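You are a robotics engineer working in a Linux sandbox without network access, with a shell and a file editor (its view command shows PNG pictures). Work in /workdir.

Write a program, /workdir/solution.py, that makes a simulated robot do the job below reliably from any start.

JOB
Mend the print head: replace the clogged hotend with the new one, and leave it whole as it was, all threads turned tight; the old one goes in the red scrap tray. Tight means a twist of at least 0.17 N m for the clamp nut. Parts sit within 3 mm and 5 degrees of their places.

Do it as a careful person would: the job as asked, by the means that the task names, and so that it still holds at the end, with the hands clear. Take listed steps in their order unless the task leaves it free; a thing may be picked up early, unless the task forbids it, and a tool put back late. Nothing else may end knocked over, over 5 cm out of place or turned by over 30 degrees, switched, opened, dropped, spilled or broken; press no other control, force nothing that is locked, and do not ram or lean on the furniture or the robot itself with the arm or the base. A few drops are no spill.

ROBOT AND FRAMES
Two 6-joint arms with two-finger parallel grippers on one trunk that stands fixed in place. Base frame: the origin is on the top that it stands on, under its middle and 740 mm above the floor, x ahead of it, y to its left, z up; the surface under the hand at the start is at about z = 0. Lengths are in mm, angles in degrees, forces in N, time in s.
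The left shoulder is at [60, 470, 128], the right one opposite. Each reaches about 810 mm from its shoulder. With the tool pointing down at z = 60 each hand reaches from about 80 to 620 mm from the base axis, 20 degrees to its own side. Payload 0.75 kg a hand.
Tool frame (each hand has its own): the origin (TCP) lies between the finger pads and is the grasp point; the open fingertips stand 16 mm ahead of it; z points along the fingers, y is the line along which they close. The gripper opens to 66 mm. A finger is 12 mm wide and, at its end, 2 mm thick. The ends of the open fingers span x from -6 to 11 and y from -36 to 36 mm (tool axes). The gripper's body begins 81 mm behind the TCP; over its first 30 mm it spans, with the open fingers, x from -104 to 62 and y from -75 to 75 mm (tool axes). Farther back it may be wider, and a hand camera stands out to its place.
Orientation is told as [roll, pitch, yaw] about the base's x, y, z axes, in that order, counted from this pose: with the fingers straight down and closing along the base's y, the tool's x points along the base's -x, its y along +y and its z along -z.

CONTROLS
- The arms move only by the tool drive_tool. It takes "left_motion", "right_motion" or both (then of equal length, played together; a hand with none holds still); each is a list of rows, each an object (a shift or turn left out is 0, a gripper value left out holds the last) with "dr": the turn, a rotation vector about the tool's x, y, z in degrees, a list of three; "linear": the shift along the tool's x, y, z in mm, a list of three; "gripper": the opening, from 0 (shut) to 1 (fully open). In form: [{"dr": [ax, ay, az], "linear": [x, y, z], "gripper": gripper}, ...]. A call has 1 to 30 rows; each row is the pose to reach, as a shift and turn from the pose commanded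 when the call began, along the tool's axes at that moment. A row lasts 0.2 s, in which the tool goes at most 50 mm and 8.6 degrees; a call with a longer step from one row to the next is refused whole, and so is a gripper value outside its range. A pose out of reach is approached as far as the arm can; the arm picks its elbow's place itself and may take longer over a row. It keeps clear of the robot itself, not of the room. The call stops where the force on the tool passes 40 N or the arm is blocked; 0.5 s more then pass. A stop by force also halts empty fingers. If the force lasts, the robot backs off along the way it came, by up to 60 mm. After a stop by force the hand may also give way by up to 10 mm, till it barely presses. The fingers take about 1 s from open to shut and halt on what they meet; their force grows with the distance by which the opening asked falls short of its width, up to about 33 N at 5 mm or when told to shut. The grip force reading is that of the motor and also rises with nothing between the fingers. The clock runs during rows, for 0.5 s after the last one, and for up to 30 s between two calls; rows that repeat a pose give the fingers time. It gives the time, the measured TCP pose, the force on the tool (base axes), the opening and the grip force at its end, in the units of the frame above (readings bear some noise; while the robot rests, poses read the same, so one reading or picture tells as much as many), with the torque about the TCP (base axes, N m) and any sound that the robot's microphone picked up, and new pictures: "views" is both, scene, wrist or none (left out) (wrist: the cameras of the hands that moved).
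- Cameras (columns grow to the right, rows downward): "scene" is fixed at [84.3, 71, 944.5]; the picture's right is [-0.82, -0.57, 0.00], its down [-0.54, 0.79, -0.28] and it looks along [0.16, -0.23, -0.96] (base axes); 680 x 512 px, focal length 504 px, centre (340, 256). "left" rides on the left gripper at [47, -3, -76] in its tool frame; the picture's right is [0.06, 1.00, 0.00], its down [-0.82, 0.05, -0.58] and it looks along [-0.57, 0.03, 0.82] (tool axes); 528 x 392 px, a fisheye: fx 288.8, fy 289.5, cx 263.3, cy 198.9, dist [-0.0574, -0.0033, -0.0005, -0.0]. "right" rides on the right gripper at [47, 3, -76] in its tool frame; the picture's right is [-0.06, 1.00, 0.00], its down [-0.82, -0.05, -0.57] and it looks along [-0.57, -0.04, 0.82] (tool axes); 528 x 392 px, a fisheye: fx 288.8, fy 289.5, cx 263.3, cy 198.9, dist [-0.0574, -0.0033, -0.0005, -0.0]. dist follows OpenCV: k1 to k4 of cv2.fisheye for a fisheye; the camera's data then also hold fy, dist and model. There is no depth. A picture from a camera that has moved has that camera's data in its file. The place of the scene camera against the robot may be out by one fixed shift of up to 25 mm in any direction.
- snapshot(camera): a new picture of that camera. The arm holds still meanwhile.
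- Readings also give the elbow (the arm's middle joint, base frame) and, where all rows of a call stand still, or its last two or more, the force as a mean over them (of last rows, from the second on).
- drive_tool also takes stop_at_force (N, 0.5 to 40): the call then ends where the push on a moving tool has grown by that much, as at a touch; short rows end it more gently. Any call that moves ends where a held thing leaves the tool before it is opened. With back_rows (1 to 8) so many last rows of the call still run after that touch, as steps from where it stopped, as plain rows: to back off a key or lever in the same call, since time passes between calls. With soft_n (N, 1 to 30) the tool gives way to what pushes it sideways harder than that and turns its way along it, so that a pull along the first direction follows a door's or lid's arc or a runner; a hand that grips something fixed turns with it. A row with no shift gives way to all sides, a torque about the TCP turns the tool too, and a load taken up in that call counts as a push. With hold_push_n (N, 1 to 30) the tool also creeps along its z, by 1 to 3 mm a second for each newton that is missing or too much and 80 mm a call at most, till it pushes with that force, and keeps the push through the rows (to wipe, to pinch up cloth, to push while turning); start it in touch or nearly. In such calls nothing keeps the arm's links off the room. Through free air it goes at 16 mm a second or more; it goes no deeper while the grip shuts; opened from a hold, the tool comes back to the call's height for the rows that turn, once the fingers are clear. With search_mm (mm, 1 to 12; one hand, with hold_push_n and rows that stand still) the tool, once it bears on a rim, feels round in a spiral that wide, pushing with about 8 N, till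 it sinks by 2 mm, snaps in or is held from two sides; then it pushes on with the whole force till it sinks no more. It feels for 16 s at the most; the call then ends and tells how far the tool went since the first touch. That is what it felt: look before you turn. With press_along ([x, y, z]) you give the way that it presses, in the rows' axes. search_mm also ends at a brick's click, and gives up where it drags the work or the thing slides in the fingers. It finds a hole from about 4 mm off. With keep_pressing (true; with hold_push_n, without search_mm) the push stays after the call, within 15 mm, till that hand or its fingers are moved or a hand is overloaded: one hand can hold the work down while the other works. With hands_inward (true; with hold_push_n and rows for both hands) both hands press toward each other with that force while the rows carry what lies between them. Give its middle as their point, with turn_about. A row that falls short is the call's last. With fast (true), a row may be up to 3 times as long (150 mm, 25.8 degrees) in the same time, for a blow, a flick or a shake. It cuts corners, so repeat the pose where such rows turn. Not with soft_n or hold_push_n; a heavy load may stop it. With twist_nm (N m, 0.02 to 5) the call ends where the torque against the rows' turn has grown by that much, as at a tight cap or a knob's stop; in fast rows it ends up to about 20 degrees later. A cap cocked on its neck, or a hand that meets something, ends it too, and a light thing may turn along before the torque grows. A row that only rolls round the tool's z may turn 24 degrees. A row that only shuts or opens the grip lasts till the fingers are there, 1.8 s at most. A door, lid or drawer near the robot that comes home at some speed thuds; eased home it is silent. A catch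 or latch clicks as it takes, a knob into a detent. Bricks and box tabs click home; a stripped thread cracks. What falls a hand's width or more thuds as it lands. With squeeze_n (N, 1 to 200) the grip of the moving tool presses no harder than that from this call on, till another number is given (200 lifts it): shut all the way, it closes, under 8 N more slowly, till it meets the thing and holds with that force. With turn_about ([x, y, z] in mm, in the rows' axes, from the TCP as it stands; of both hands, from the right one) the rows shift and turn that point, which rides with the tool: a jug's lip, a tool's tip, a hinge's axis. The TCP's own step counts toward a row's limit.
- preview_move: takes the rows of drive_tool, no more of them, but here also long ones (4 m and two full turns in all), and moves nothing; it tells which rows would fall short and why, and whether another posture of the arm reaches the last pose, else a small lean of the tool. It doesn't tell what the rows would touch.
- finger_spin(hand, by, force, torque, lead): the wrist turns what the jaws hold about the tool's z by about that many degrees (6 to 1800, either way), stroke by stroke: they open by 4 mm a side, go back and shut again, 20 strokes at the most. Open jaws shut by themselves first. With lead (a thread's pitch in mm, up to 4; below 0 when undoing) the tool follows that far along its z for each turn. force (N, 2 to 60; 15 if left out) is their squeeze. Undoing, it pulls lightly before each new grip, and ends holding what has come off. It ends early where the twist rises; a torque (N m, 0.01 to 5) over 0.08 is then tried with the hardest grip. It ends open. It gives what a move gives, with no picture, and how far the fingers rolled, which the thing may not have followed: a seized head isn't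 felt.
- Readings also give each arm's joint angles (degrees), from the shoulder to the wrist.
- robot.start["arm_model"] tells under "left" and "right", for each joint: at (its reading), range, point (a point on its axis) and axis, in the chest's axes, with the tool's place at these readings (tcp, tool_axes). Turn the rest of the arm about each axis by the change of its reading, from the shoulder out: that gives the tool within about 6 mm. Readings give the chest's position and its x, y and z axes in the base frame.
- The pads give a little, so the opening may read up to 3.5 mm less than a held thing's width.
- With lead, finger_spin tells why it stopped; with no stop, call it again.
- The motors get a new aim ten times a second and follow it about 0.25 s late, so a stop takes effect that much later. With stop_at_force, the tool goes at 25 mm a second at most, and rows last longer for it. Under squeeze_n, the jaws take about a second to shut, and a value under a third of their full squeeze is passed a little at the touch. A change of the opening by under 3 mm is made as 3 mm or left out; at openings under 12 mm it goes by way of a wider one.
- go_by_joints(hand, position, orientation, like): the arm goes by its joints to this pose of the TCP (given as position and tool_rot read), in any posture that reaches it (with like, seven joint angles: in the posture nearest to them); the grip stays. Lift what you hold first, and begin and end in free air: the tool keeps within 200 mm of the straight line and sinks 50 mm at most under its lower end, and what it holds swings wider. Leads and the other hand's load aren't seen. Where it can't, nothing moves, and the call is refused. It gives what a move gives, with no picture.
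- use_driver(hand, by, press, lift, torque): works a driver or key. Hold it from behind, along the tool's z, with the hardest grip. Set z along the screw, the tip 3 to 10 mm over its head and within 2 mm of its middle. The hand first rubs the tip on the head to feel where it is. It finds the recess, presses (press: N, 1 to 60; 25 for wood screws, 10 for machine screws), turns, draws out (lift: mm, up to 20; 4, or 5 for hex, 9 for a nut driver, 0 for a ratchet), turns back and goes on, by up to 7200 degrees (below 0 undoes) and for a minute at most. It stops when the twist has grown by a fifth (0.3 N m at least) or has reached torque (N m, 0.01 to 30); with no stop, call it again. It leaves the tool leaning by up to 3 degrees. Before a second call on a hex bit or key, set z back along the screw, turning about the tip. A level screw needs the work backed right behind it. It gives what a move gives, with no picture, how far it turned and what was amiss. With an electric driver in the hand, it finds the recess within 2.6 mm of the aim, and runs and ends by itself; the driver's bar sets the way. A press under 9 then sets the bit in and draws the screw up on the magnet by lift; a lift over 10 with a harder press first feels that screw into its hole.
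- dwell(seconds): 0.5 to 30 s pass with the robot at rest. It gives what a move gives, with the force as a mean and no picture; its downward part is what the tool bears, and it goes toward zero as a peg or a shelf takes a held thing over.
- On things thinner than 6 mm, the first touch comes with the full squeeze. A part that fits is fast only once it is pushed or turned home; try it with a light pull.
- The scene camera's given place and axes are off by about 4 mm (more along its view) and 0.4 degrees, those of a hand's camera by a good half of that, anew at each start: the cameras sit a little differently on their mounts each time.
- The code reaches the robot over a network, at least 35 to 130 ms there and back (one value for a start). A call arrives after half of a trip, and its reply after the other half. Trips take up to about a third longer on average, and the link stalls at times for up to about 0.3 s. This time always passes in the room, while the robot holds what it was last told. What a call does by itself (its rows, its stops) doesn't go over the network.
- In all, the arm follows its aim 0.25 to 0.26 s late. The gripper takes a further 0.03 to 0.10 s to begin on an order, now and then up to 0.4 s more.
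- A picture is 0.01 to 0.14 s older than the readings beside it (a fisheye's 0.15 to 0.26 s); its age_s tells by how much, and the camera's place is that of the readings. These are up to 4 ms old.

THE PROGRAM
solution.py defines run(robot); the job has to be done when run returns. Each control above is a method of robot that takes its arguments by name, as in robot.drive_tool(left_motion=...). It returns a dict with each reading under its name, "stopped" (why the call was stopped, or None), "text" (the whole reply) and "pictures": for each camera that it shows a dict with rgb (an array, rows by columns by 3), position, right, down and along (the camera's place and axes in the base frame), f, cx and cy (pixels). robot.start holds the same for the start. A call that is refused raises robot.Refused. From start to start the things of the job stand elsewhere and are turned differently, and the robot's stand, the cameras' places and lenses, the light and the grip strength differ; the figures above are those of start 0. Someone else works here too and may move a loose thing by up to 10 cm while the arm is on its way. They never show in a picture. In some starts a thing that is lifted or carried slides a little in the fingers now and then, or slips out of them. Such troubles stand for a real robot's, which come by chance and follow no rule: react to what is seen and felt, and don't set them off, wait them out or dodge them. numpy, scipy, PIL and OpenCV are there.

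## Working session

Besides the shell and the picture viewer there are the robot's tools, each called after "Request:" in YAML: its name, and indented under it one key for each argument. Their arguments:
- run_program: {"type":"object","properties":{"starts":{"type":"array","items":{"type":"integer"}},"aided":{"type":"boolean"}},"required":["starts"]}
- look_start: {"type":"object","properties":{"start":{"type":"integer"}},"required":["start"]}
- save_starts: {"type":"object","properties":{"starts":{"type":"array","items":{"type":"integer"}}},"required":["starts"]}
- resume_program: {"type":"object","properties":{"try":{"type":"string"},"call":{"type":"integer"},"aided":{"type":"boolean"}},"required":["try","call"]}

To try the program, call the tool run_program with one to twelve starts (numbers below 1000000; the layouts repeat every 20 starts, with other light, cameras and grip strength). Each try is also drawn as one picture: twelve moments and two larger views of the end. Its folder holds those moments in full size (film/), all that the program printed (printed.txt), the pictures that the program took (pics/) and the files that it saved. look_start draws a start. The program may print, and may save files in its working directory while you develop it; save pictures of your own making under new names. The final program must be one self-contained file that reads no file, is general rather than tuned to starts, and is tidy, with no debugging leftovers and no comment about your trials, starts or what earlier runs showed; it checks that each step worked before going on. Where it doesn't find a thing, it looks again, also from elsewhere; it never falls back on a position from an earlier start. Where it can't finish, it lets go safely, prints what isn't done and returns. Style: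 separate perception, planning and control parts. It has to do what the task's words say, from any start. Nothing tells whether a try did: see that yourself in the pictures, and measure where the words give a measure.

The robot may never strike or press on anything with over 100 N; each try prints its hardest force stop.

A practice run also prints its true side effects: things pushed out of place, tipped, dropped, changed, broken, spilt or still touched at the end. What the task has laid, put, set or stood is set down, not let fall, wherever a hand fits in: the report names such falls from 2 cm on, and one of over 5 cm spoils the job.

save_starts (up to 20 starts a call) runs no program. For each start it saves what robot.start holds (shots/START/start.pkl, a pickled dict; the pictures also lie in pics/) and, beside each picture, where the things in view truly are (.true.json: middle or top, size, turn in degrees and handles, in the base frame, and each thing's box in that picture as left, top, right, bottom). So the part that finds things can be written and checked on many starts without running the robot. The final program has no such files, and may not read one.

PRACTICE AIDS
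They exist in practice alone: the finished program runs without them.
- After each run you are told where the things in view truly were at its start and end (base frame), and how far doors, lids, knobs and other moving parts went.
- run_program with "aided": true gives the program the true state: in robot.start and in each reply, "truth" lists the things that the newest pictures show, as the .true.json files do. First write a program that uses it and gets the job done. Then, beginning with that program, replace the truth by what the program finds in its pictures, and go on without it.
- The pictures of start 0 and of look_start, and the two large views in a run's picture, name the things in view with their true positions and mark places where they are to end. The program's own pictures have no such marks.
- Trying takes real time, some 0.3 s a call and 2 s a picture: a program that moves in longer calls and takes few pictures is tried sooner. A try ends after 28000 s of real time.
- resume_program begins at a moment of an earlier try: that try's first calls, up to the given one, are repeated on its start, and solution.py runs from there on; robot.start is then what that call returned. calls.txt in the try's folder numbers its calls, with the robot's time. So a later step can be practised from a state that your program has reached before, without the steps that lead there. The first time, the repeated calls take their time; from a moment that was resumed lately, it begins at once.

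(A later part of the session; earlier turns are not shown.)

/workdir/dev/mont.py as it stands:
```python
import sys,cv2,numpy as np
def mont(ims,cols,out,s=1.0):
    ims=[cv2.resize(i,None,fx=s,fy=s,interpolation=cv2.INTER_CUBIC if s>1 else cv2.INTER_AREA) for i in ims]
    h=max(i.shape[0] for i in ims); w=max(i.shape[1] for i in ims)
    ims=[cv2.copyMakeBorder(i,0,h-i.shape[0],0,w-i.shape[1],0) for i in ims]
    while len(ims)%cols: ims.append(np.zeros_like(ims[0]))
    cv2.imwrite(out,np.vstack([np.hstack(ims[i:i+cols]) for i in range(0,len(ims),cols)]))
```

```bash
cd /workdir && cut -c1-400 runs/003_start0/printed.txt | head -32; grep '^right cmd' runs/003_start0/printed.txt | head -45 | sed 's/right cmd//; s/w 66.0//'; python3 -c "
import sys; sys.path.insert(0,'dev')
from mont import *
import pickle
L=pickle.load(open('runs/003_start0/log.pkl','rb'))
mont([np.ascontiguousarray(r['pictures']['left']['rgb'][::-1,::-1,::-1][100:290,170:360]) for r in L if r['tag']=='hot'],4,'view/a.png',2.5)
mont([np.ascontiguousarray(r['pictures']['left']['rgb'][::-1,::-1,::-1]) for r in L if r['tag'][:4]=='grip'],3,'view/b.png',1.0)
"
```

```text
left cmd [300. 330. 250.] err [ 1.2  0.2 -1.3] rerr [-0.1  0.4  0.2] f [ 1.8 -1.8  2.4] w 66.0 q [ 29.9 -14.9   0.  102.    0.3  93.3  30. ] t 2.2
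time: 2.2
left_position: [301.2, 330.2, 248.7]
left_tool_rot: [-0.1, 0.4, 0.2]
left_contact_force: [1.8, -1.8, 2.4]
left_wrist_torque: [0.04, 0.05, 0.03]
left_gripper_width: 66.0
left_finger_force: 0.0
left_joint angles: [29.9, -14.9, 0.0, 102.0, 0.3, 93.3, 30.0]
left_elbow: [43.0, 479.9, 433.1]
right_position: [284.6, -210.3, 318.4]
right_tool_rot: [-0.7, 0.5, 0.2]
right_contact_force: [0.5, 1.0, 0.9]
right_wrist_torque: [-0.04, 0.02, 0.01]
right_gripper_width: 66.0
right_finger_force: 0.0
right_joint angles: [49.2, 0.1, 0.0, 72.4, -0.1, 108.4, 49.0]
right_elbow: [99.1, -423.9, 428.1]
left joints allow a turn about the tool's z of: [200.0, -140.0]
chest position: [-0.0, -0.0, 127.9]
chest axes: [[1.0, 0.0, 0.0], [0.0, 1.0, 0.0], [0.0, 0.0, 1.0]]
dict_keys(['stopped', 'text', 'time', 'left_position', 'left_tool_rot', 'left_contact_force', 'left_wrist_torque', 'left_gripper_width', 'left_finger_force', 'left_joint angles', 'left_elbow', 'right_position', 'right_tool_rot', 'right_contact_force', 'right_wrist_torque', 'right_gripper_width', 'right_finger_force', 'right_joint angles', 'right_elbow', "left joints allow a turn about the tool's z
{'stopped': None, 'text': 'every row is in reach', 'every row is in reach': '', 'truth': [{'name': 'new hotend', 'centre': [177.0, 72.0, 11.0], 'size': [22.0, 64.0, 22.0], 'yaw': -19.0, 'tilt': 112, 'foot_top_z': [-3.0, 25.0]}, {'name': 'hotend clamp', 'centre': [290.0, -55.0, 38.0], 'size': [50.0, 14.0, 14.0], 'yaw': -90.0, 'tilt': 0, 'foot_top_z': [31.0, 45.0]}, {'name': 'clamp nut', 'centre': [
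left hand would fall short: row 1 (row 1: the arm is stretched; short by 644.0 mm and 0.0 degrees; no clear posture reaches the last pose from here)
left cmd [200. 120. 120.] err [-1.9  3.9  2.6] rerr [ 0.2 -0.2  0. ] f [-0.6  3.  -0.2] w 66.0 q [ 68.3   5.7   0.  103.4  -0.2  71.   49.4] t 4.4
left cmd [172.3  72.8  46.6] err [-0.1  0.8  1.8] rerr [-0.3 -0.8 -0.2] f [-1.6  2.9  0.4] w 66.0 q [63.3 33.5  0.  82.5 23.  90.  38.6] t 6.4
left cmd [158.5  77.6  45. ] err [ 0.8  0.6 -4.7] rerr [ 0.5  0.3 -0.2] f [ 1.3 -3.8 -0.9] w 66.0 q [71.8 21.6  0.  98.1  8.8 67.3 48.7] t 8.4
left cmd [161.8 101.5  45. ] err [ 1.6  0.1 -2.7] rerr [ 0.3 -0.2  0.2] f [ 1.5 -2.6 -0.6] w 66.0 q [ 77.4   3.5   0.  128.4 -14.4  24.8  25.3] t 11.1
left cmd [177.8  76.7  46.6] err [1.2 0.4 2.5] rerr [-0.5 -0.3  0.6] f [-0.6  3.6  0.4] w 66.0 q [ 80.7  37.6   0.   75.2 -15.9  98.2 -25.5] t 14.3
left cmd [184.2  95.2  45. ] err [ 0.9  0.4 -3.7] rerr [ 0.9 -0.3  0.1] f [ 0.8 -2.9 -0.5] w 66.0 q [ 71.8  16.5   0.  105.2  -0.7  59.1 -36.8] t 16.4
left cmd [190.7 115.1  45. ] err [ 0.3 -1.4 -0.6] rerr [ 0.1 -0.4 -0.2] f [ 1.6 -2.1  0. ] w 66.0 q [  53.8    5.9    0.   131.8   64.9   35.3 -108.4] t 18.8
left cmd [198.5  83.3  45. ] err [0.7 1.3 1.7] rerr [-0.3 -0.3  0.2] f [-0.3  2.7 -0.8] w 66.0 q [ 70.2  17.8   0.  102.   -0.2  59.9 -83.6] t 21.5
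 [280. -55. 110.] err [-1.  -1.8 -0.6] rerr [-0.5  0.2  0. ] f [-0.5 -3.   0.7]  q [62.1 24.2  0.  78.9 -0.1 77.4 62.1] t 52.2
 [281. -55. 110.] err [-1.9 -1.6 -0.7] rerr [-0.5  0.2  0. ] f [-1.8 -1.5 -1. ]  q [62.1 24.3  0.  78.9 -0.1 77.4 62.1] t 53.0
 [282. -55. 110.] err [-2.3 -0.7  0.1] rerr [-0.3  0.1  0. ] f [-1.8 -3.8 -0.5]  q [62.1 24.3  0.  78.6 -0.1 77.4 62.1] t 53.8
 [283. -55. 110.] err [-3.3 -0.7  0.2] rerr [-0.3  0.1  0. ] f [-1.3 -2.9 -1.5]  q [62.1 24.3  0.  78.6 -0.1 77.4 62. ] t 54.7
 [284. -55. 110.] err [-2.8 -0.8  0.2] rerr [-0.3 -0.  -0. ] f [-2.5 -4.  -0.6]  q [61.9 24.4  0.  78.5 -0.1 77.4 61.9] t 55.5
 [285. -55. 110.] err [-2.1 -0.9 -0.1] rerr [-0.2 -0.  -0. ] f [-1.5 -2.2 -0.5]  q [61.7 24.5  0.  78.3 -0.1 77.4 61.7] t 56.3
 [286. -55. 110.] err [-2.9 -0.7 -0.2] rerr [-0.2 -0.  -0. ] f [-1.8 -4.1 -0.8]  q [61.7 24.6  0.  78.2 -0.1 77.4 61.7] t 57.1
 [285. -55. 110.] err [-1.8 -0.7 -0.2] rerr [-0.2 -0.  -0. ] f [-1.5 -2.5  0.6]  q [61.7 24.6  0.  78.2 -0.1 77.4 61.7] t 57.9
 [284. -55. 110.] err [-0.8 -0.7 -0.2] rerr [-0.2 -0.  -0. ] f [-2.2 -3.2 -0.5]  q [61.7 24.6  0.  78.2 -0.1 77.4 61.7] t 58.7
 [283. -55. 110.] err [ 0.2 -0.8 -0.2] rerr [-0.2 -0.  -0. ] f [-0.8 -0.7 -1.1]  q [61.7 24.6  0.  78.3 -0.1 77.4 61.7] t 59.6
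 [282. -55. 110.] err [ 1.2 -0.8 -0.2] rerr [-0.2  0.  -0.1] f [-0.4 -1.8  0.1]  q [61.7 24.6  0.  78.3 -0.1 77.4 61.7] t 60.4
 [281. -55. 110.] err [ 1.2 -0.  -0.4] rerr [-0.2 -0.  -0. ] f [-0.1 -0.2  1. ]  q [61.9 24.6  0.  78.3 -0.1 77.4 61.9] t 61.2
 [280. -55. 110.] err [ 1.8  0.2 -0.4] rerr [-0.2  0.  -0.1] f [2.  1.3 0.8]  q [61.9 24.6  0.  78.3 -0.1 77.4 61.9] t 62.0
 [279. -55. 110.] err [ 1.8  0.1 -1.1] rerr [-0.3 -0.  -0. ] f [1.5 2.5 0.2]  q [62.  24.6  0.  78.4 -0.1 77.3 62. ] t 62.8
 [278. -55. 110.] err [ 1.7  0.2 -1.4] rerr [-0.4  0.1  0. ] f [1.3 3.  0.7]  q [62.1 24.6  0.  78.5 -0.1 77.3 62.1] t 63.6
 [277. -55. 110.] err [ 1.5 -0.  -2.5] rerr [-0.5  0.1  0. ] f [2.6 1.9 0. ]  q [62.3 24.6  0.  78.7 -0.1 77.2 62.2] t 64.4
 [276. -55. 110.] err [ 1.8 -0.1 -3.4] rerr [-0.6  0.2  0. ] f [0.6 2.  0.7]  q [62.4 24.6  0.  78.9 -0.1 77.1 62.3] t 65.2
 [277. -55. 110.] err [ 0.6 -0.  -3.4] rerr [-0.6  0.2  0. ] f [0.7 2.6 0.1]  q [62.4 24.6  0.  78.9 -0.1 77.1 62.4] t 66.0
 [278. -55. 110.] err [-0.4 -0.  -3.4] rerr [-0.6  0.2  0. ] f [-0.3  1.3 -0.6]  q [62.4 24.6  0.  78.9 -0.1 77.1 62.4] t 66.9
 [279. -55. 110.] err [-1.4 -0.  -3.4] rerr [-0.6  0.2  0. ] f [ 1.6  0.3 -0.4]  q [62.4 24.6  0.  78.9 -0.1 77.1 62.4] t 67.7
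 [280. -55. 110.] err [-1.9 -0.2 -3.4] rerr [-0.6  0.2  0. ] f [-0.1 -0.3  0. ]  q [62.3 24.6  0.  78.9 -0.1 77.1 62.2] t 68.5
 [280. -54. 110.] err [-1.8 -1.2 -3.4] rerr [-0.6  0.2  0.1] f [-1.  -3.  -1.6]  q [62.3 24.6  0.  78.9 -0.1 77.1 62.2] t 69.3
 [280. -53. 110.] err [-1.2 -1.6 -2.3] rerr [-0.4  0.1  0.1] f [-0.7 -3.5 -0.6]  q [62.3 24.6  0.  78.7 -0.1 77.1 62.2] t 70.1
 [280. -52. 110.] err [-1.2 -1.4 -1. ] rerr [-0.2 -0.   0.1] f [-0.9 -3.5 -1. ]  q [62.3 24.6  0.  78.4 -0.1 77.2 62.2] t 70.9
 [280. -51. 110.] err [-0.6 -1.9 -0.6] rerr [-0.2 -0.   0.1] f [-1.2 -3.4 -0.7]  q [62.3 24.7  0.  78.2 -0.1 77.3 62.2] t 71.7
 [280. -50. 110.] err [-0.2 -2.  -0.2] rerr [-0.2 -0.   0.1] f [-0.9 -4.4 -0.3]  q [62.3 24.8  0.  77.8 -0.1 77.5 62.2] t 72.5
 [280. -49. 110.] err [ 0.3 -2.  -0.8] rerr [-0.2 -0.  -0. ] f [-1.1 -3.6  0.5]  q [62.3 25.1  0.  77.5 -0.1 77.6 62.3] t 73.4
 [280. -50. 110.] err [ 0.2 -1.1 -0.7] rerr [-0.2 -0.  -0. ] f [-1.5 -2.8 -0.7]  q [62.3 25.1  0.  77.5 -0.1 77.6 62.3] t 74.2
 [280. -51. 110.] err [ 0.2 -0.1 -0.7] rerr [-0.2 -0.  -0. ] f [-0.6  0.3  0.6]  q [62.3 25.1  0.  77.5 -0.1 77.6 62.3] t 75.0
 [280. -52. 110.] err [ 0.2  0.9 -0.7] rerr [-0.2 -0.  -0. ] f [0.7 0.3 0. ]  q [62.3 25.1  0.  77.5 -0.1 77.6 62.3] t 75.8
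 [280. -53. 110.] err [-0.1  1.2 -1.6] rerr [-0.4  0.1  0. ] f [1.  2.4 0.8]  q [62.3 25.1  0.  77.6 -0.1 77.6 62.3] t 76.6
 [280. -54. 110.] err [-0.7  1.1 -3.6] rerr [-0.5  0.2  0. ] f [1.2 3.4 0.8]  q [62.3 25.1  0.  78.  -0.1 77.4 62.3] t 77.5
 [280. -55. 110.] err [-0.8  1.8 -4.1] rerr [-0.6  0.2  0. ] f [0.8 3.4 0.6]  q [62.3 25.1  0.  78.1 -0.1 77.4 62.3] t 78.3
 [280. -56. 110.] err [-0.7  1.6 -5.5] rerr [-0.8  0.3  0. ] f [2.5 3.1 0.9]  q [62.2 25.1  0.  78.4 -0.1 77.3 62.2] t 79.1
 [280. -57. 110.] err [-0.9  1.9 -6.9] rerr [-0.9  0.4  0. ] f [0.9 3.8 0.4]  q [62.2 25.1  0.  78.7 -0.1 77.2 62.1] t 79.9
 [280. -58. 110.] err [-0.7  1.5 -8.2] rerr [-1.1  0.5  0. ] f [ 1.9  4.4 -0.4]  q [62.1 25.1  0.  78.9 -0.1 77.2 62. ] t 80.8
 [280. -59. 110.] err [-1.   1.2 -8.3] rerr [-1.2  0.5  0. ] f [1.9 4.  0.1]  q [62.1 24.9  0.  79.4 -0.1 77.  62. ] t 81.6
 [280. -58. 110.] err [-1.   0.2 -8.3] rerr [-1.2  0.5  0. ] f [ 2.4  2.8 -0.5]  q [62.1 24.9  0.  79.4 -0.1 77.  62. ] t 82.4
 [280. -57. 110.] err [-1.1 -0.8 -8.3] rerr [-1.2  0.5  0. ] f [ 1.1  1.8 -1.7]  q [62.1 24.9  0.  79.4 -0.1 77.  62. ] t 83.2
 [280. -56. 110.] err [-0.7 -1.1 -7.6] rerr [-1.   0.4  0. ] f [-1.  -1.1 -1.6]  q [62.1 24.9  0.  79.2 -0.1 77.  62. ] t 84.0
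 [280. -55. 110.] err [-0.7 -2.  -7.5] rerr [-1.   0.4  0. ] f [-0.7 -0.2 -2. ]  q [62.1 24.9  0.  79.2 -0.1 77.1 62. ] t 84.9
 [280. -55. 111.] err [-0.4 -1.3 -6.7] rerr [-0.9  0.4  0. ] f [-0.9 -1.4 -0.8]  q [62.1 24.9  0.  78.8 -0.1 77.3 62. ] t 85.7
 [280. -55. 112.] err [-0.2 -1.  -7.3] rerr [-0.8  0.3  0. ] f [-0.6 -1.3 -1. ]  q [62.1 24.9  0.  78.7 -0.1 77.3 62. ] t 86.5
 [280. -55. 113.] err [-0.4 -1.3 -8. ] rerr [-1.   0.4  0. ] f [-0.4 -0.7 -1.7]  q [62.1 24.9  0.  78.7 -0.1 77.5 62. ] t 87.3
 [280. -55. 114.] err [ 0.  -1.  -7.9] rerr [-0.9  0.3  0. ] f [-0.9 -1.1 -1.2]  q [62.1 24.9  0.  78.4 -0.1 77.6 62. ] t 88.2
```

View /workdir/view/a.png

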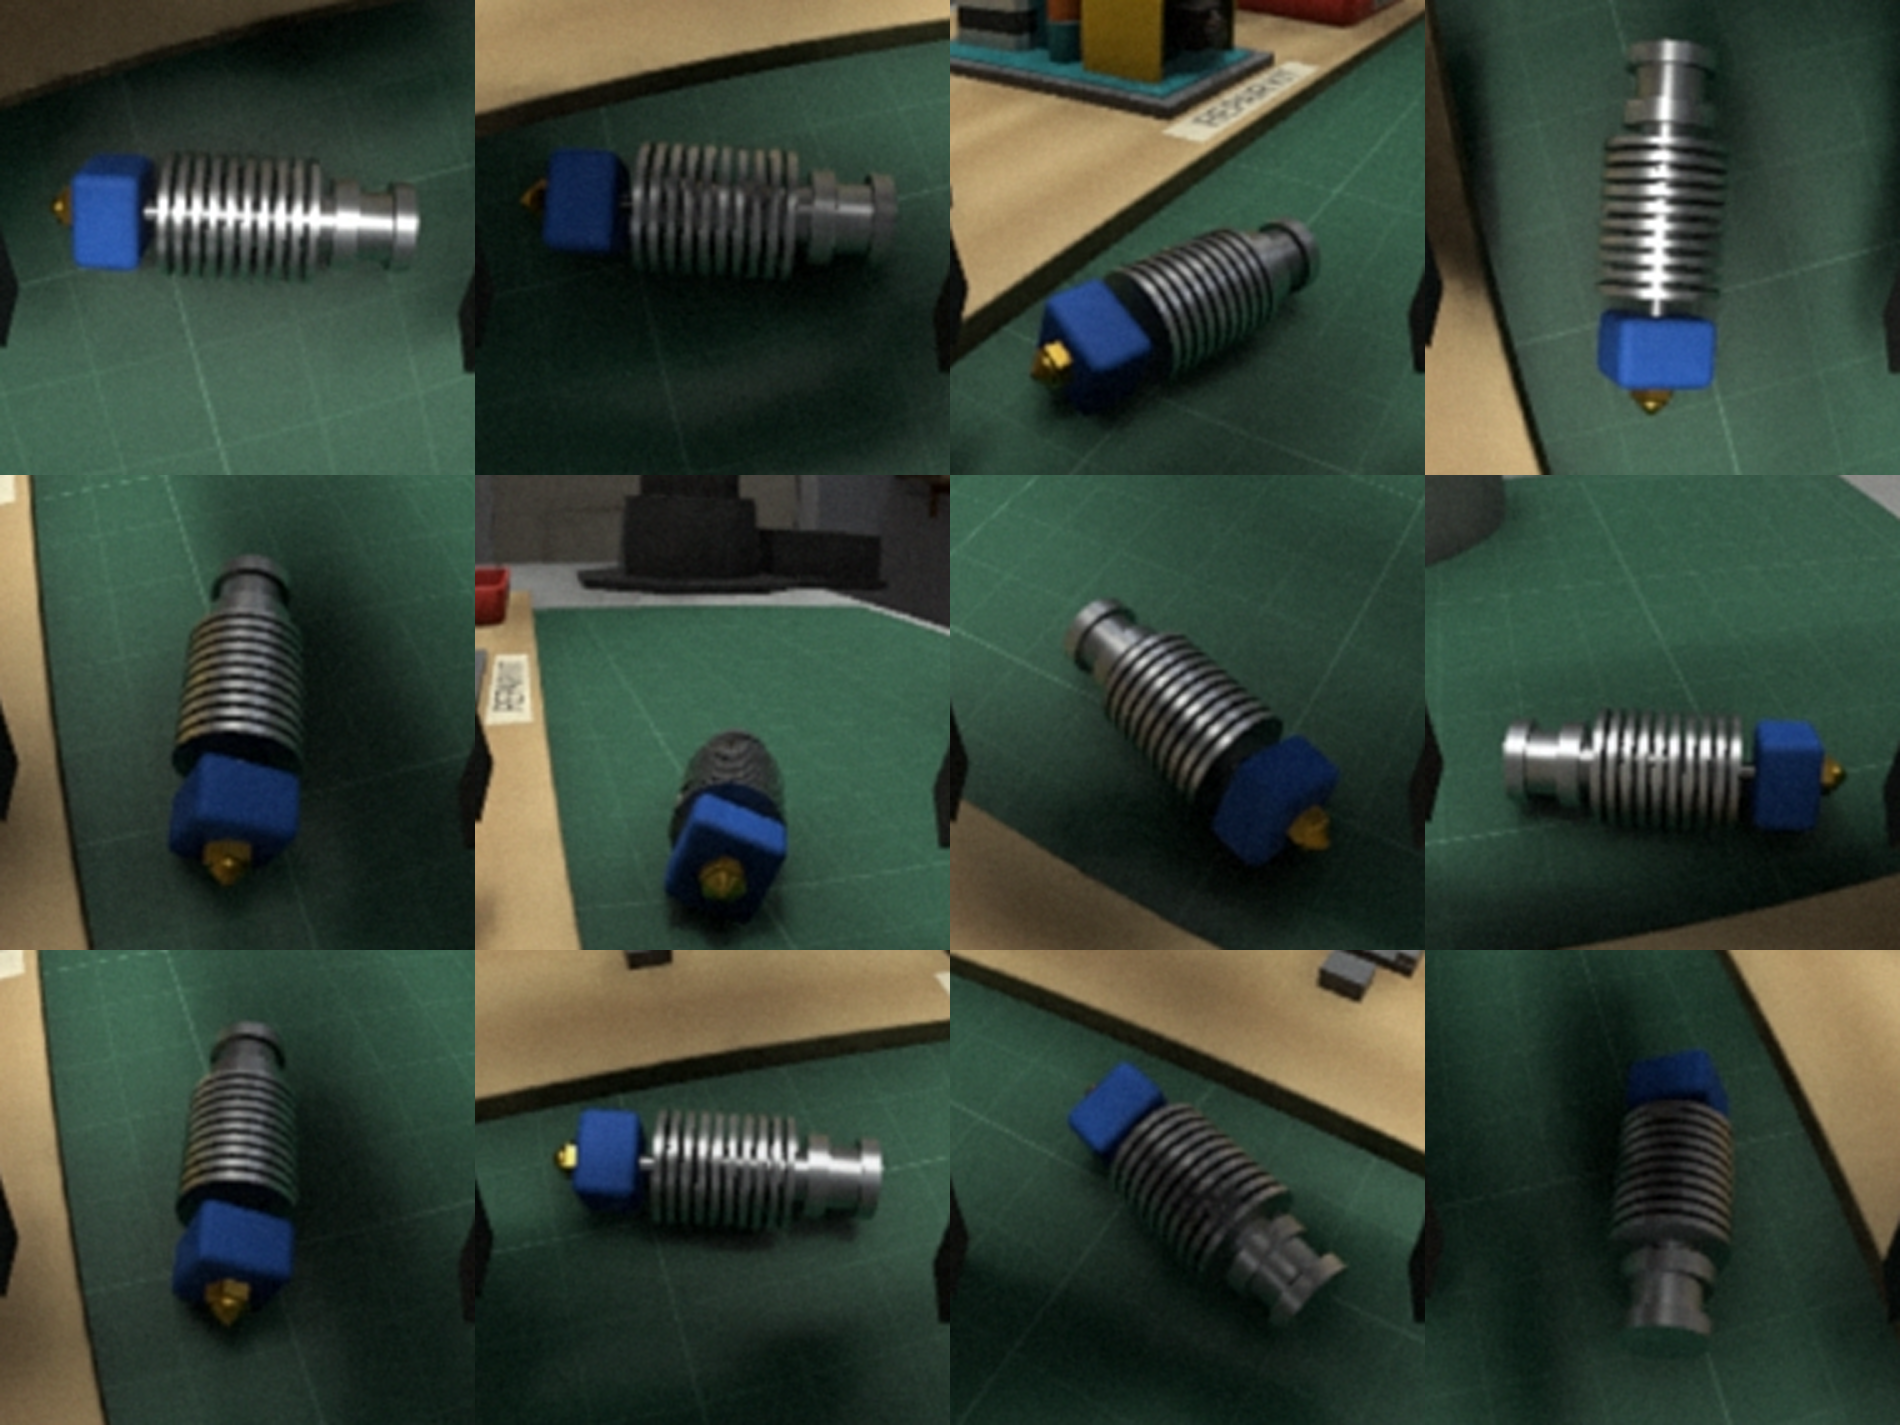

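View /workdir/view/b.png

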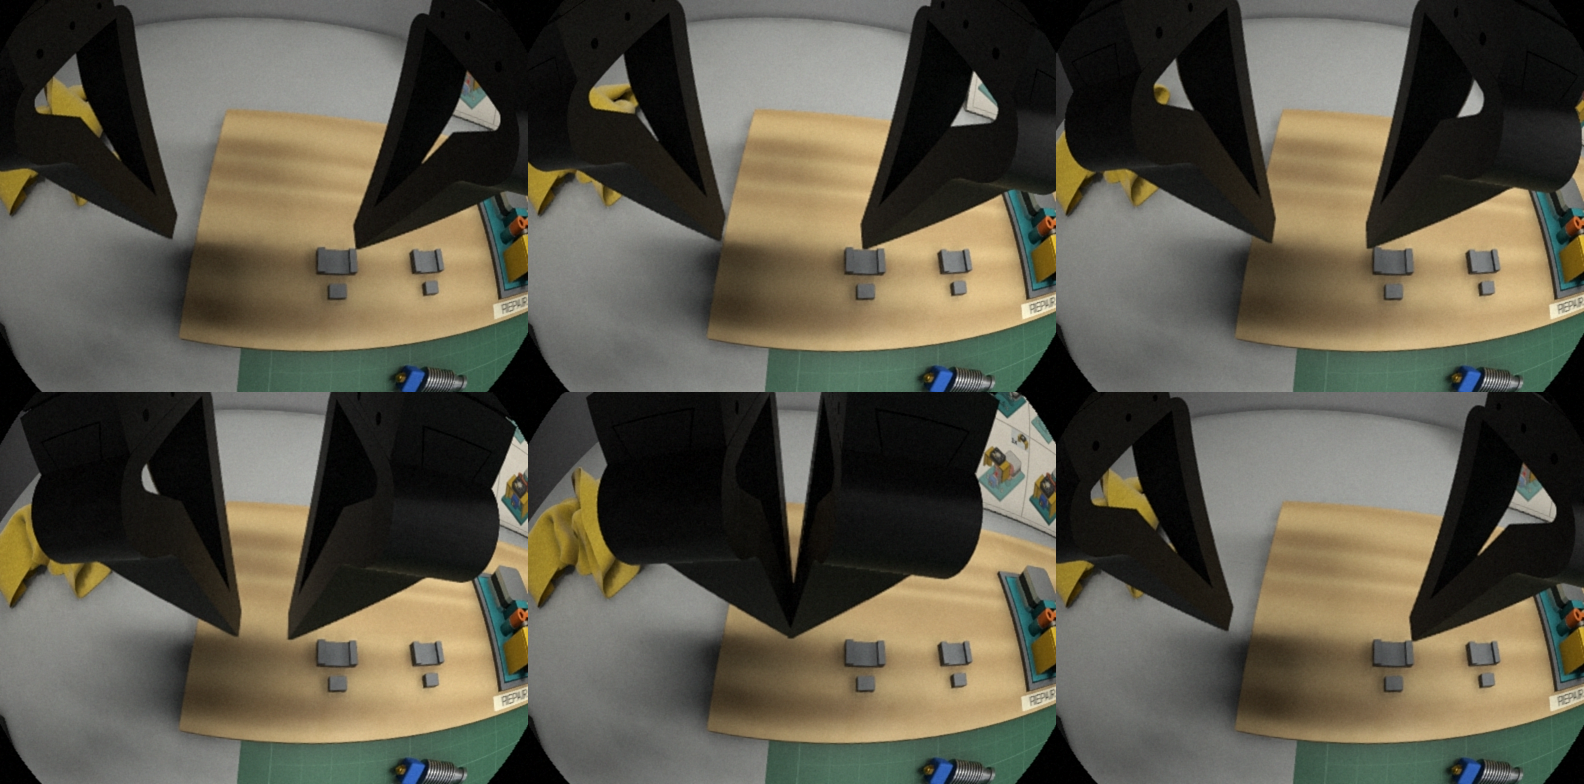

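```bash
cd /workdir && mkdir -p src && cat > src/a_geometry.py <<'EOF'
import numpy as np
import cv2
from scipy.ndimage import gaussian_filter1d
from scipy.optimize import least_squares
from scipy.spatial import ConvexHull
from scipy.spatial.transform import Rotation

# =============================================================================
# Geometry: poses are 4 x 4 matrices, lengths in mm, angles in degrees
# =============================================================================

FINGERS_DOWN = np.diag([-1.0, 1.0, -1.0, 1.0])


def shift(x=0.0, y=0.0, z=0.0):
    pose = np.eye(4)
    pose[:3, 3] = x, y, z
    return pose


def turn(x=0.0, y=0.0, z=0.0):
    """The pose that turns by this rotation vector."""
    pose = np.eye(4)
    pose[:3, :3] = cv2.Rodrigues(np.radians([x, y, z]).astype(float))[0]
    return pose


def inverse(pose):
    back = np.eye(4)
    back[:3, :3] = pose[:3, :3].T
    back[:3, 3] = -pose[:3, :3].T @ pose[:3, 3]
    return back


def carry(pose, points):
    return np.asarray(points, float) @ pose[:3, :3].T + pose[:3, 3]


def turn_of(pose):
    return Rotation.from_matrix(pose[:3, :3]).as_rotvec(degrees=True)


def to_vector(pose):
    return np.r_[pose[:3, 3], turn_of(pose)]


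def to_pose(vector):
    return shift(*vector[:3]) @ turn(*vector[3:])


def norm(vector):
    return np.linalg.norm(vector, axis=-1)


def unit(vector):
    vector = np.asarray(vector, float)
    return vector / np.maximum(norm(vector), 1e-12)[..., None]


def wrap(angle, period=360.0):
    return (angle + period / 2) % period - period / 2


def heading(vector):
    return np.degrees(np.arctan2(vector[1], vector[0]))


def angle_between(a, b):
    return np.degrees(np.arccos(np.clip(unit(a) @ unit(b), -1, 1)))


def gap(a, b):
    """Distance and angle between two poses."""
    between = to_vector(inverse(a) @ b)
    return norm(between[:3]), norm(between[3:])

EOF
cat > dev/cam0.py <<'EOF'
exec(open('/workdir/src/a_geometry.py').read())
import pickle,sys
sys.path.insert(0,'/workdir/dev')
from mont import mont
class Lens:
    def __init__(s,p):
        s.f=np.array([p['f'],p.get('fy',p['f'])]); s.c=np.array([p['cx'],p['cy']]); s.k=p.get('dist')
        s.pose=np.eye(4); s.pose[:3,:3]=Rotation.from_matrix(np.c_[p['right'],p['down'],p['along']]).as_matrix(); s.pose[:3,3]=p['position']
    def project(s,P):
        r=np.maximum(norm(P[...,:2]),1e-9); th=np.arctan2(r,P[...,2]); t2=th*th
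        d=th*(1+t2*(s.k[0]+t2*(s.k[1]+t2*(s.k[2]+t2*s.k[3]))))
        return P[...,:2]*(d/r)[...,None]*s.f+s.c
    def rays(s,uv):
        m=(np.asarray(uv,float)-s.c)/s.f; d=np.maximum(norm(m),1e-9); th=d.copy()
        for _ in range(8):
            t2=th*th; th=d/(1+t2*(s.k[0]+t2*(s.k[1]+t2*(s.k[2]+t2*s.k[3]))))
        return np.concatenate([m*(np.sin(th)/d)[...,None],np.cos(th)[...,None]],-1)
def tool(r,side):
    T=np.eye(4); T[:3,:3]=Rotation.from_euler('xyz',r[side+'_tool_rot'],degrees=True).as_matrix(); T=T@FINGERS_DOWN; T[:3,3]=r[side+'_position']; return T
EOF
python3 -c "
exec(open('dev/cam0.py').read())
np.set_printoptions(precision=2,suppress=True,linewidth=200)
for i in range(0,20,3):
    s=pickle.load(open(f'shots/{i}/start.pkl','rb'))
    for side in ('left','right'):
        l=Lens(s['pictures'][side]); print(i,side,to_vector(inverse(tool(s,side))@l.pose),l.f,l.c,l.k,s['pictures'][side]['rgb'].shape)
L=pickle.load(open('runs/003_start0/log.pkl','rb'))
G=[r for r in L if r['tag'][:4]=='grip']
def gam(i): return np.ascontiguousarray((255*(i[...,::-1]/255.)**.5).astype(np.uint8))
ims=[]
for r in (G[0],G[2]):
    im=cv2.resize(gam(r['pictures']['left']['rgb']),None,fx=3,fy=3,interpolation=cv2.INTER_CUBIC)[390:]
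    ims.append(im)
mont(ims,1,'view/a.png')
"
```

```text
0 left [ 46.83  -0.67 -76.79 -28.12 -26.45  83.72] [288.8 289.5] [263.3 198.9] [-0.06 -0.   -0.   -0.  ] (392, 528, 3)
0 right [ 47.25   3.86 -76.34 -26.8  -28.54  90.31] [288.8 289.5] [263.3 198.9] [-0.06 -0.   -0.   -0.  ] (392, 528, 3)
3 left [ 46.48  -0.99 -76.66 -28.11 -26.41  83.66] [288.8 289.5] [263.3 198.9] [-0.06 -0.   -0.   -0.  ] (392, 528, 3)
3 right [ 47.27   3.88 -76.45 -26.83 -28.55  90.21] [288.8 289.5] [263.3 198.9] [-0.06 -0.   -0.   -0.  ] (392, 528, 3)
6 left [ 46.56  -1.   -76.63 -28.06 -26.52  83.58] [288.8 289.5] [263.3 198.9] [-0.06 -0.   -0.   -0.  ] (392, 528, 3)
6 right [ 47.46   3.78 -76.47 -26.84 -28.53  90.16] [288.8 289.5] [263.3 198.9] [-0.06 -0.   -0.   -0.  ] (392, 528, 3)
9 left [ 46.6   -0.87 -76.64 -28.1  -26.45  83.68] [288.8 289.5] [263.3 198.9] [-0.06 -0.   -0.   -0.  ] (392, 528, 3)
9 right [ 47.58   4.05 -76.25 -26.89 -28.53  90.29] [288.8 289.5] [263.3 198.9] [-0.06 -0.   -0.   -0.  ] (392, 528, 3)
12 left [ 46.69  -1.04 -76.74 -28.02 -26.49  83.57] [288.8 289.5] [263.3 198.9] [-0.06 -0.   -0.   -0.  ] (392, 528, 3)
12 right [ 47.5    3.88 -76.55 -26.85 -28.5   90.12] [288.8 289.5] [263.3 198.9] [-0.06 -0.   -0.   -0.  ] (392, 528, 3)
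15 left [ 46.34  -1.03 -76.54 -28.01 -26.42  83.6 ] [288.8 289.5] [263.3 198.9] [-0.06 -0.   -0.   -0.  ] (392, 528, 3)
15 right [ 47.19   3.91 -76.35 -26.77 -28.57  90.16] [288.8 289.5] [263.3 198.9] [-0.06 -0.   -0.   -0.  ] (392, 528, 3)
18 left [ 46.46  -1.03 -76.72 -28.14 -26.44  83.61] [288.8 289.5] [263.3 198.9] [-0.06 -0.   -0.   -0.  ] (392, 528, 3)
18 right [ 47.27   3.76 -76.3  -26.98 -28.52  90.23] [288.8 289.5] [263.3 198.9] [-0.06 -0.   -0.   -0.  ] (392, 528, 3)
```

View /workdir/view/a.png

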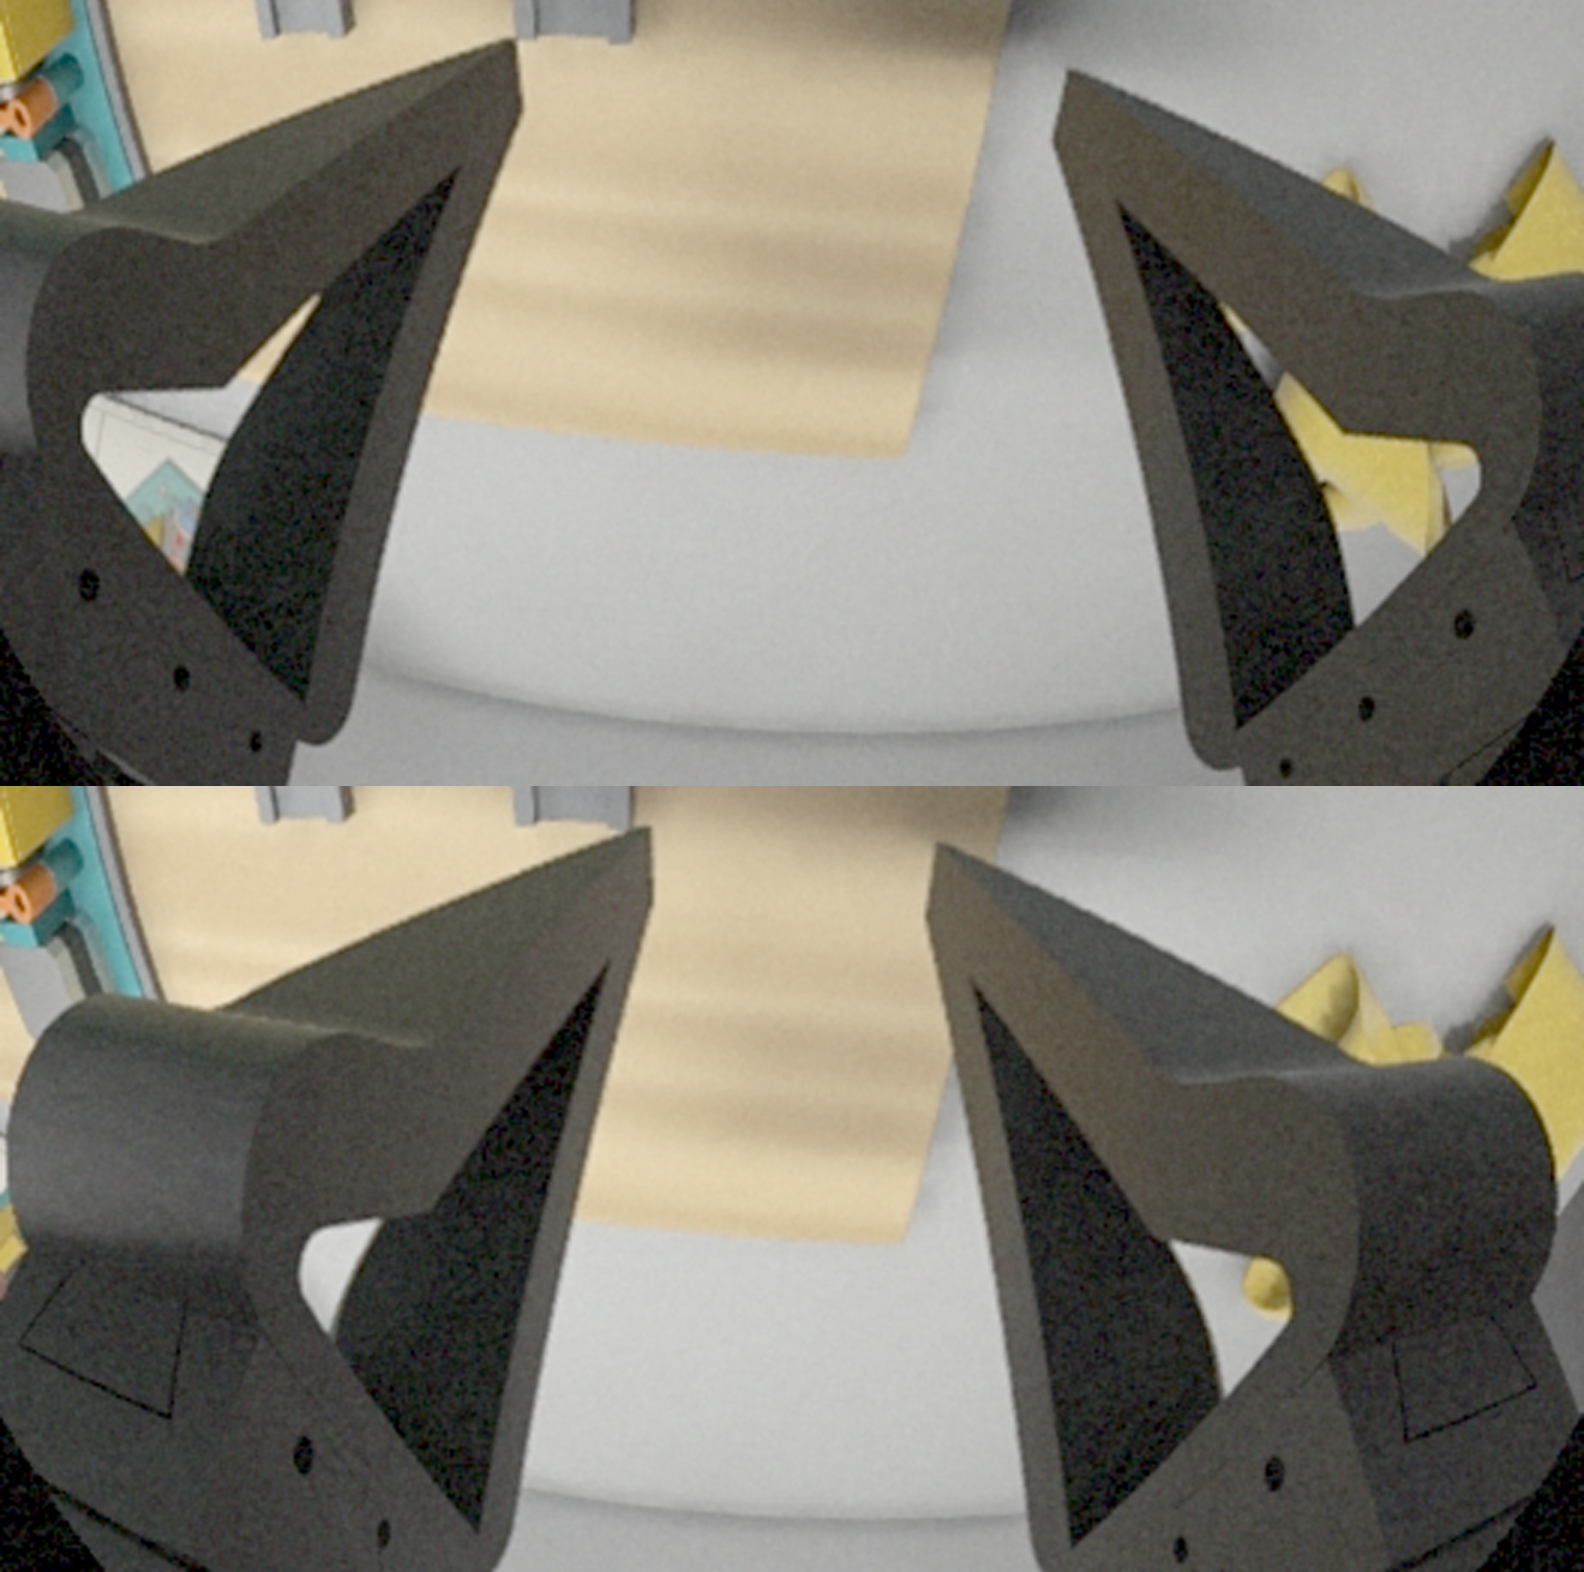

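```bash
cd /workdir && python3 -c "
exec(open('dev/cam0.py').read())
np.set_printoptions(precision=2,suppress=True,linewidth=200)
L=pickle.load(open('runs/003_start0/log.pkl','rb'))
s=pickle.load(open('shots/0/start.pkl','rb'))
l=Lens(s['pictures']['left']); M=inverse(tool(s,'left'))@l.pose
def ray(x,y): return M[:3,:3]@l.rays([(x+.5)/3-.5,(y+390+.5)/3-.5])
def tri(obs):
    def res(p):
        o=[]
        for (x,y,sg,w) in obs:
            P=np.array([p[0],sg*(w/2+p[1]),p[2]]); o+=list(np.cross(unit(P-M[:3,3]),ray(x,y))*289)
        return o
    r=least_squares(res,[0,0,0.]); return r.x,np.abs(r.fun).max()
for name,obs in dict(tip=[(514,38,-1,66),(1070,70,1,66),(650,40,-1,33),(938,57,1,33)],far=[(522,108,-1,66),(1053,138,1,66),(653,119,-1,33),(926,129,1,33)],
  apex=[(460,167,-1,66),(1116,198,1,66),(610,174,-1,33),(973,193,1,33)],low=[(305,700,-1,66),(1238,728,1,66),(480,748,-1,33),(1073,760,1,33)],
  knee=[(210,243,-1,66),(1365,298,1,66),(430,260,-1,33),(1175,298,1,33)],back=[(70,212,-1,66),(1495,283,1,66),(230,222,-1,33),(1360,278,1,33)],
  hole=[(88,585,-1,66),(1464,625,1,66),(303,669,-1,33),(1273,687,1,33)],notch=[(227,385,-1,66),(1343,432,1,66),(432,427,-1,33),(1152,452,1,33)]).items():
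    print(name,tri(obs), tri(obs[0::2])[0], tri(obs[1::2])[0])
def onplane(x,y,Y):
    d=ray(x,y); return M[:3,3]+d*(Y-M[1,3])/d[1]
for p in [(355,700),(320,745),(430,400),(130,230),(50,280),(28,370)]: print(p,onplane(*p,-33))
ims=[]
for i in range(8):
    s=pickle.load(open(f'shots/{i}/start.pkl','rb'))
    im=cv2.resize(s['pictures']['right']['rgb'][125:185,140:390,::-1],None,fx=3,fy=3,interpolation=cv2.INTER_CUBIC)
    cv2.line(im,(0,54),(750,54),(0,0,255)); cv2.line(im,(90,0),(90,180),(0,0,255));cv2.line(im,(650,0),(650,180),(0,0,255)); ims.append(im)
mont(ims,2,'view/a.png')
"; grep -n 'left cmd' runs/003_start0/printed.txt | tail -8 | cut -c1-140
```

```text
tip (array([ 6.59, -0.37, 11.68]), np.float64(6.209722077909222)) [ 5.84 -2.08 13.65] [ 5.64  2.39 13.45]
far (array([-2.88, -0.57, 11.44]), np.float64(5.8019461670061325)) [-3.77 -2.37 12.99] [-4.12  2.32 13.67]
apex (array([-0.24,  1.58, -5.37]), np.float64(6.834492695519508)) [-1.03 -0.3  -4.14] [-1.57  4.71 -3.39]
low (array([-18.63,   6.54, -57.79]), np.float64(9.243544606827141)) [-19.86   4.78 -57.36] [-20.43   9.83 -57.34]
knee (array([ 17.45,   4.52, -41.95]), np.float64(9.644637631318513)) [ 17.47   2.59 -41.75] [ 16.03   8.02 -40.51]
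back (array([ 19.85,  17.63, -43.  ]), np.float64(7.8996337798791485)) [ 19.87  15.75 -42.74] [ 18.35  22.03 -41.43]
hole (array([ 10.13,   7.  , -64.37]), np.float64(11.353836342868886)) [  9.3    5.66 -64.03] [  9.24   9.93 -64.14]
notch (array([  8.46,   5.07, -46.14]), np.float64(8.44686093234367)) [  7.28   3.79 -45.09] [  7.97   7.65 -45.87]
(355, 700) [-19.76 -33.   -55.78]
(320, 745) [-15.44 -33.   -62.11]
(430, 400) [-16.05 -33.   -23.44]
(130, 230) [ 24.95 -33.   -50.35]
(50, 280) [ 27.03 -33.   -56.99]
(28, 370) [ 25.05 -33.   -60.91]
38:left cmd [250. 200. 120.] err [-0.1 -2.5 -2.1] rerr [-0.1 -0.1 -0. ] f [ 1.6 -1.9 -0.2] w 66.0 q [ 55.1  -1.2   0.  113.1   0.   68.   55
39:left cmd [250. 200. 120.] err [-0.2 -2.2 -1.9] rerr [-0.2  0.1 -0.2] f [ 1.9 -2.3 -0.1] w 66.0 q [ 55.   -1.3   0.  113.1   0.2  68.1  54
40:left cmd [250. 200. 120.] err [-0.1 -2.1 -1.9] rerr [-0.2  0.1 -0.2] f [ 1.3 -2.3 -0.5] w 49.9 q [ 55.   -1.3   0.  113.1   0.2  68.1  54
41:left cmd [250. 200. 120.] err [-0.  -2.1 -1.9] rerr [-0.2  0.1 -0.2] f [ 1.9 -2.1 -0.9] w 33.0 q [ 55.   -1.3   0.  113.1   0.2  68.1  54
42:left cmd [250. 200. 120.] err [-0.  -2.1 -1.9] rerr [-0.2  0.1 -0.2] f [ 1.3 -2.3 -0.7] w 16.9 q [ 55.   -1.3   0.  113.1   0.2  68.1  54
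43:left cmd [250. 200. 120.] err [-0.  -2.1 -1.9] rerr [-0.2  0.1 -0.2] f [ 1.3 -2.   0.1] w 0.0 q [ 55.   -1.3   0.  113.1   0.2  68.1  54.
44:left cmd [250. 200. 120.] err [-0.  -2.1 -1.9] rerr [-0.2  0.1 -0.2] f [ 1.5 -1.5 -0.4] w 66.0 q [ 55.   -1.3   0.  113.1   0.2  68.1  54
45:left cmd [300. 330. 250.] err [-0.9  1.7 -6.8] rerr [-0.1  0.8 -0.1] f [ 0.2 -0.9 -2. ] w 66.0 q [ 29.7 -15.2   0.  103.3   0.5  92.6  29
```

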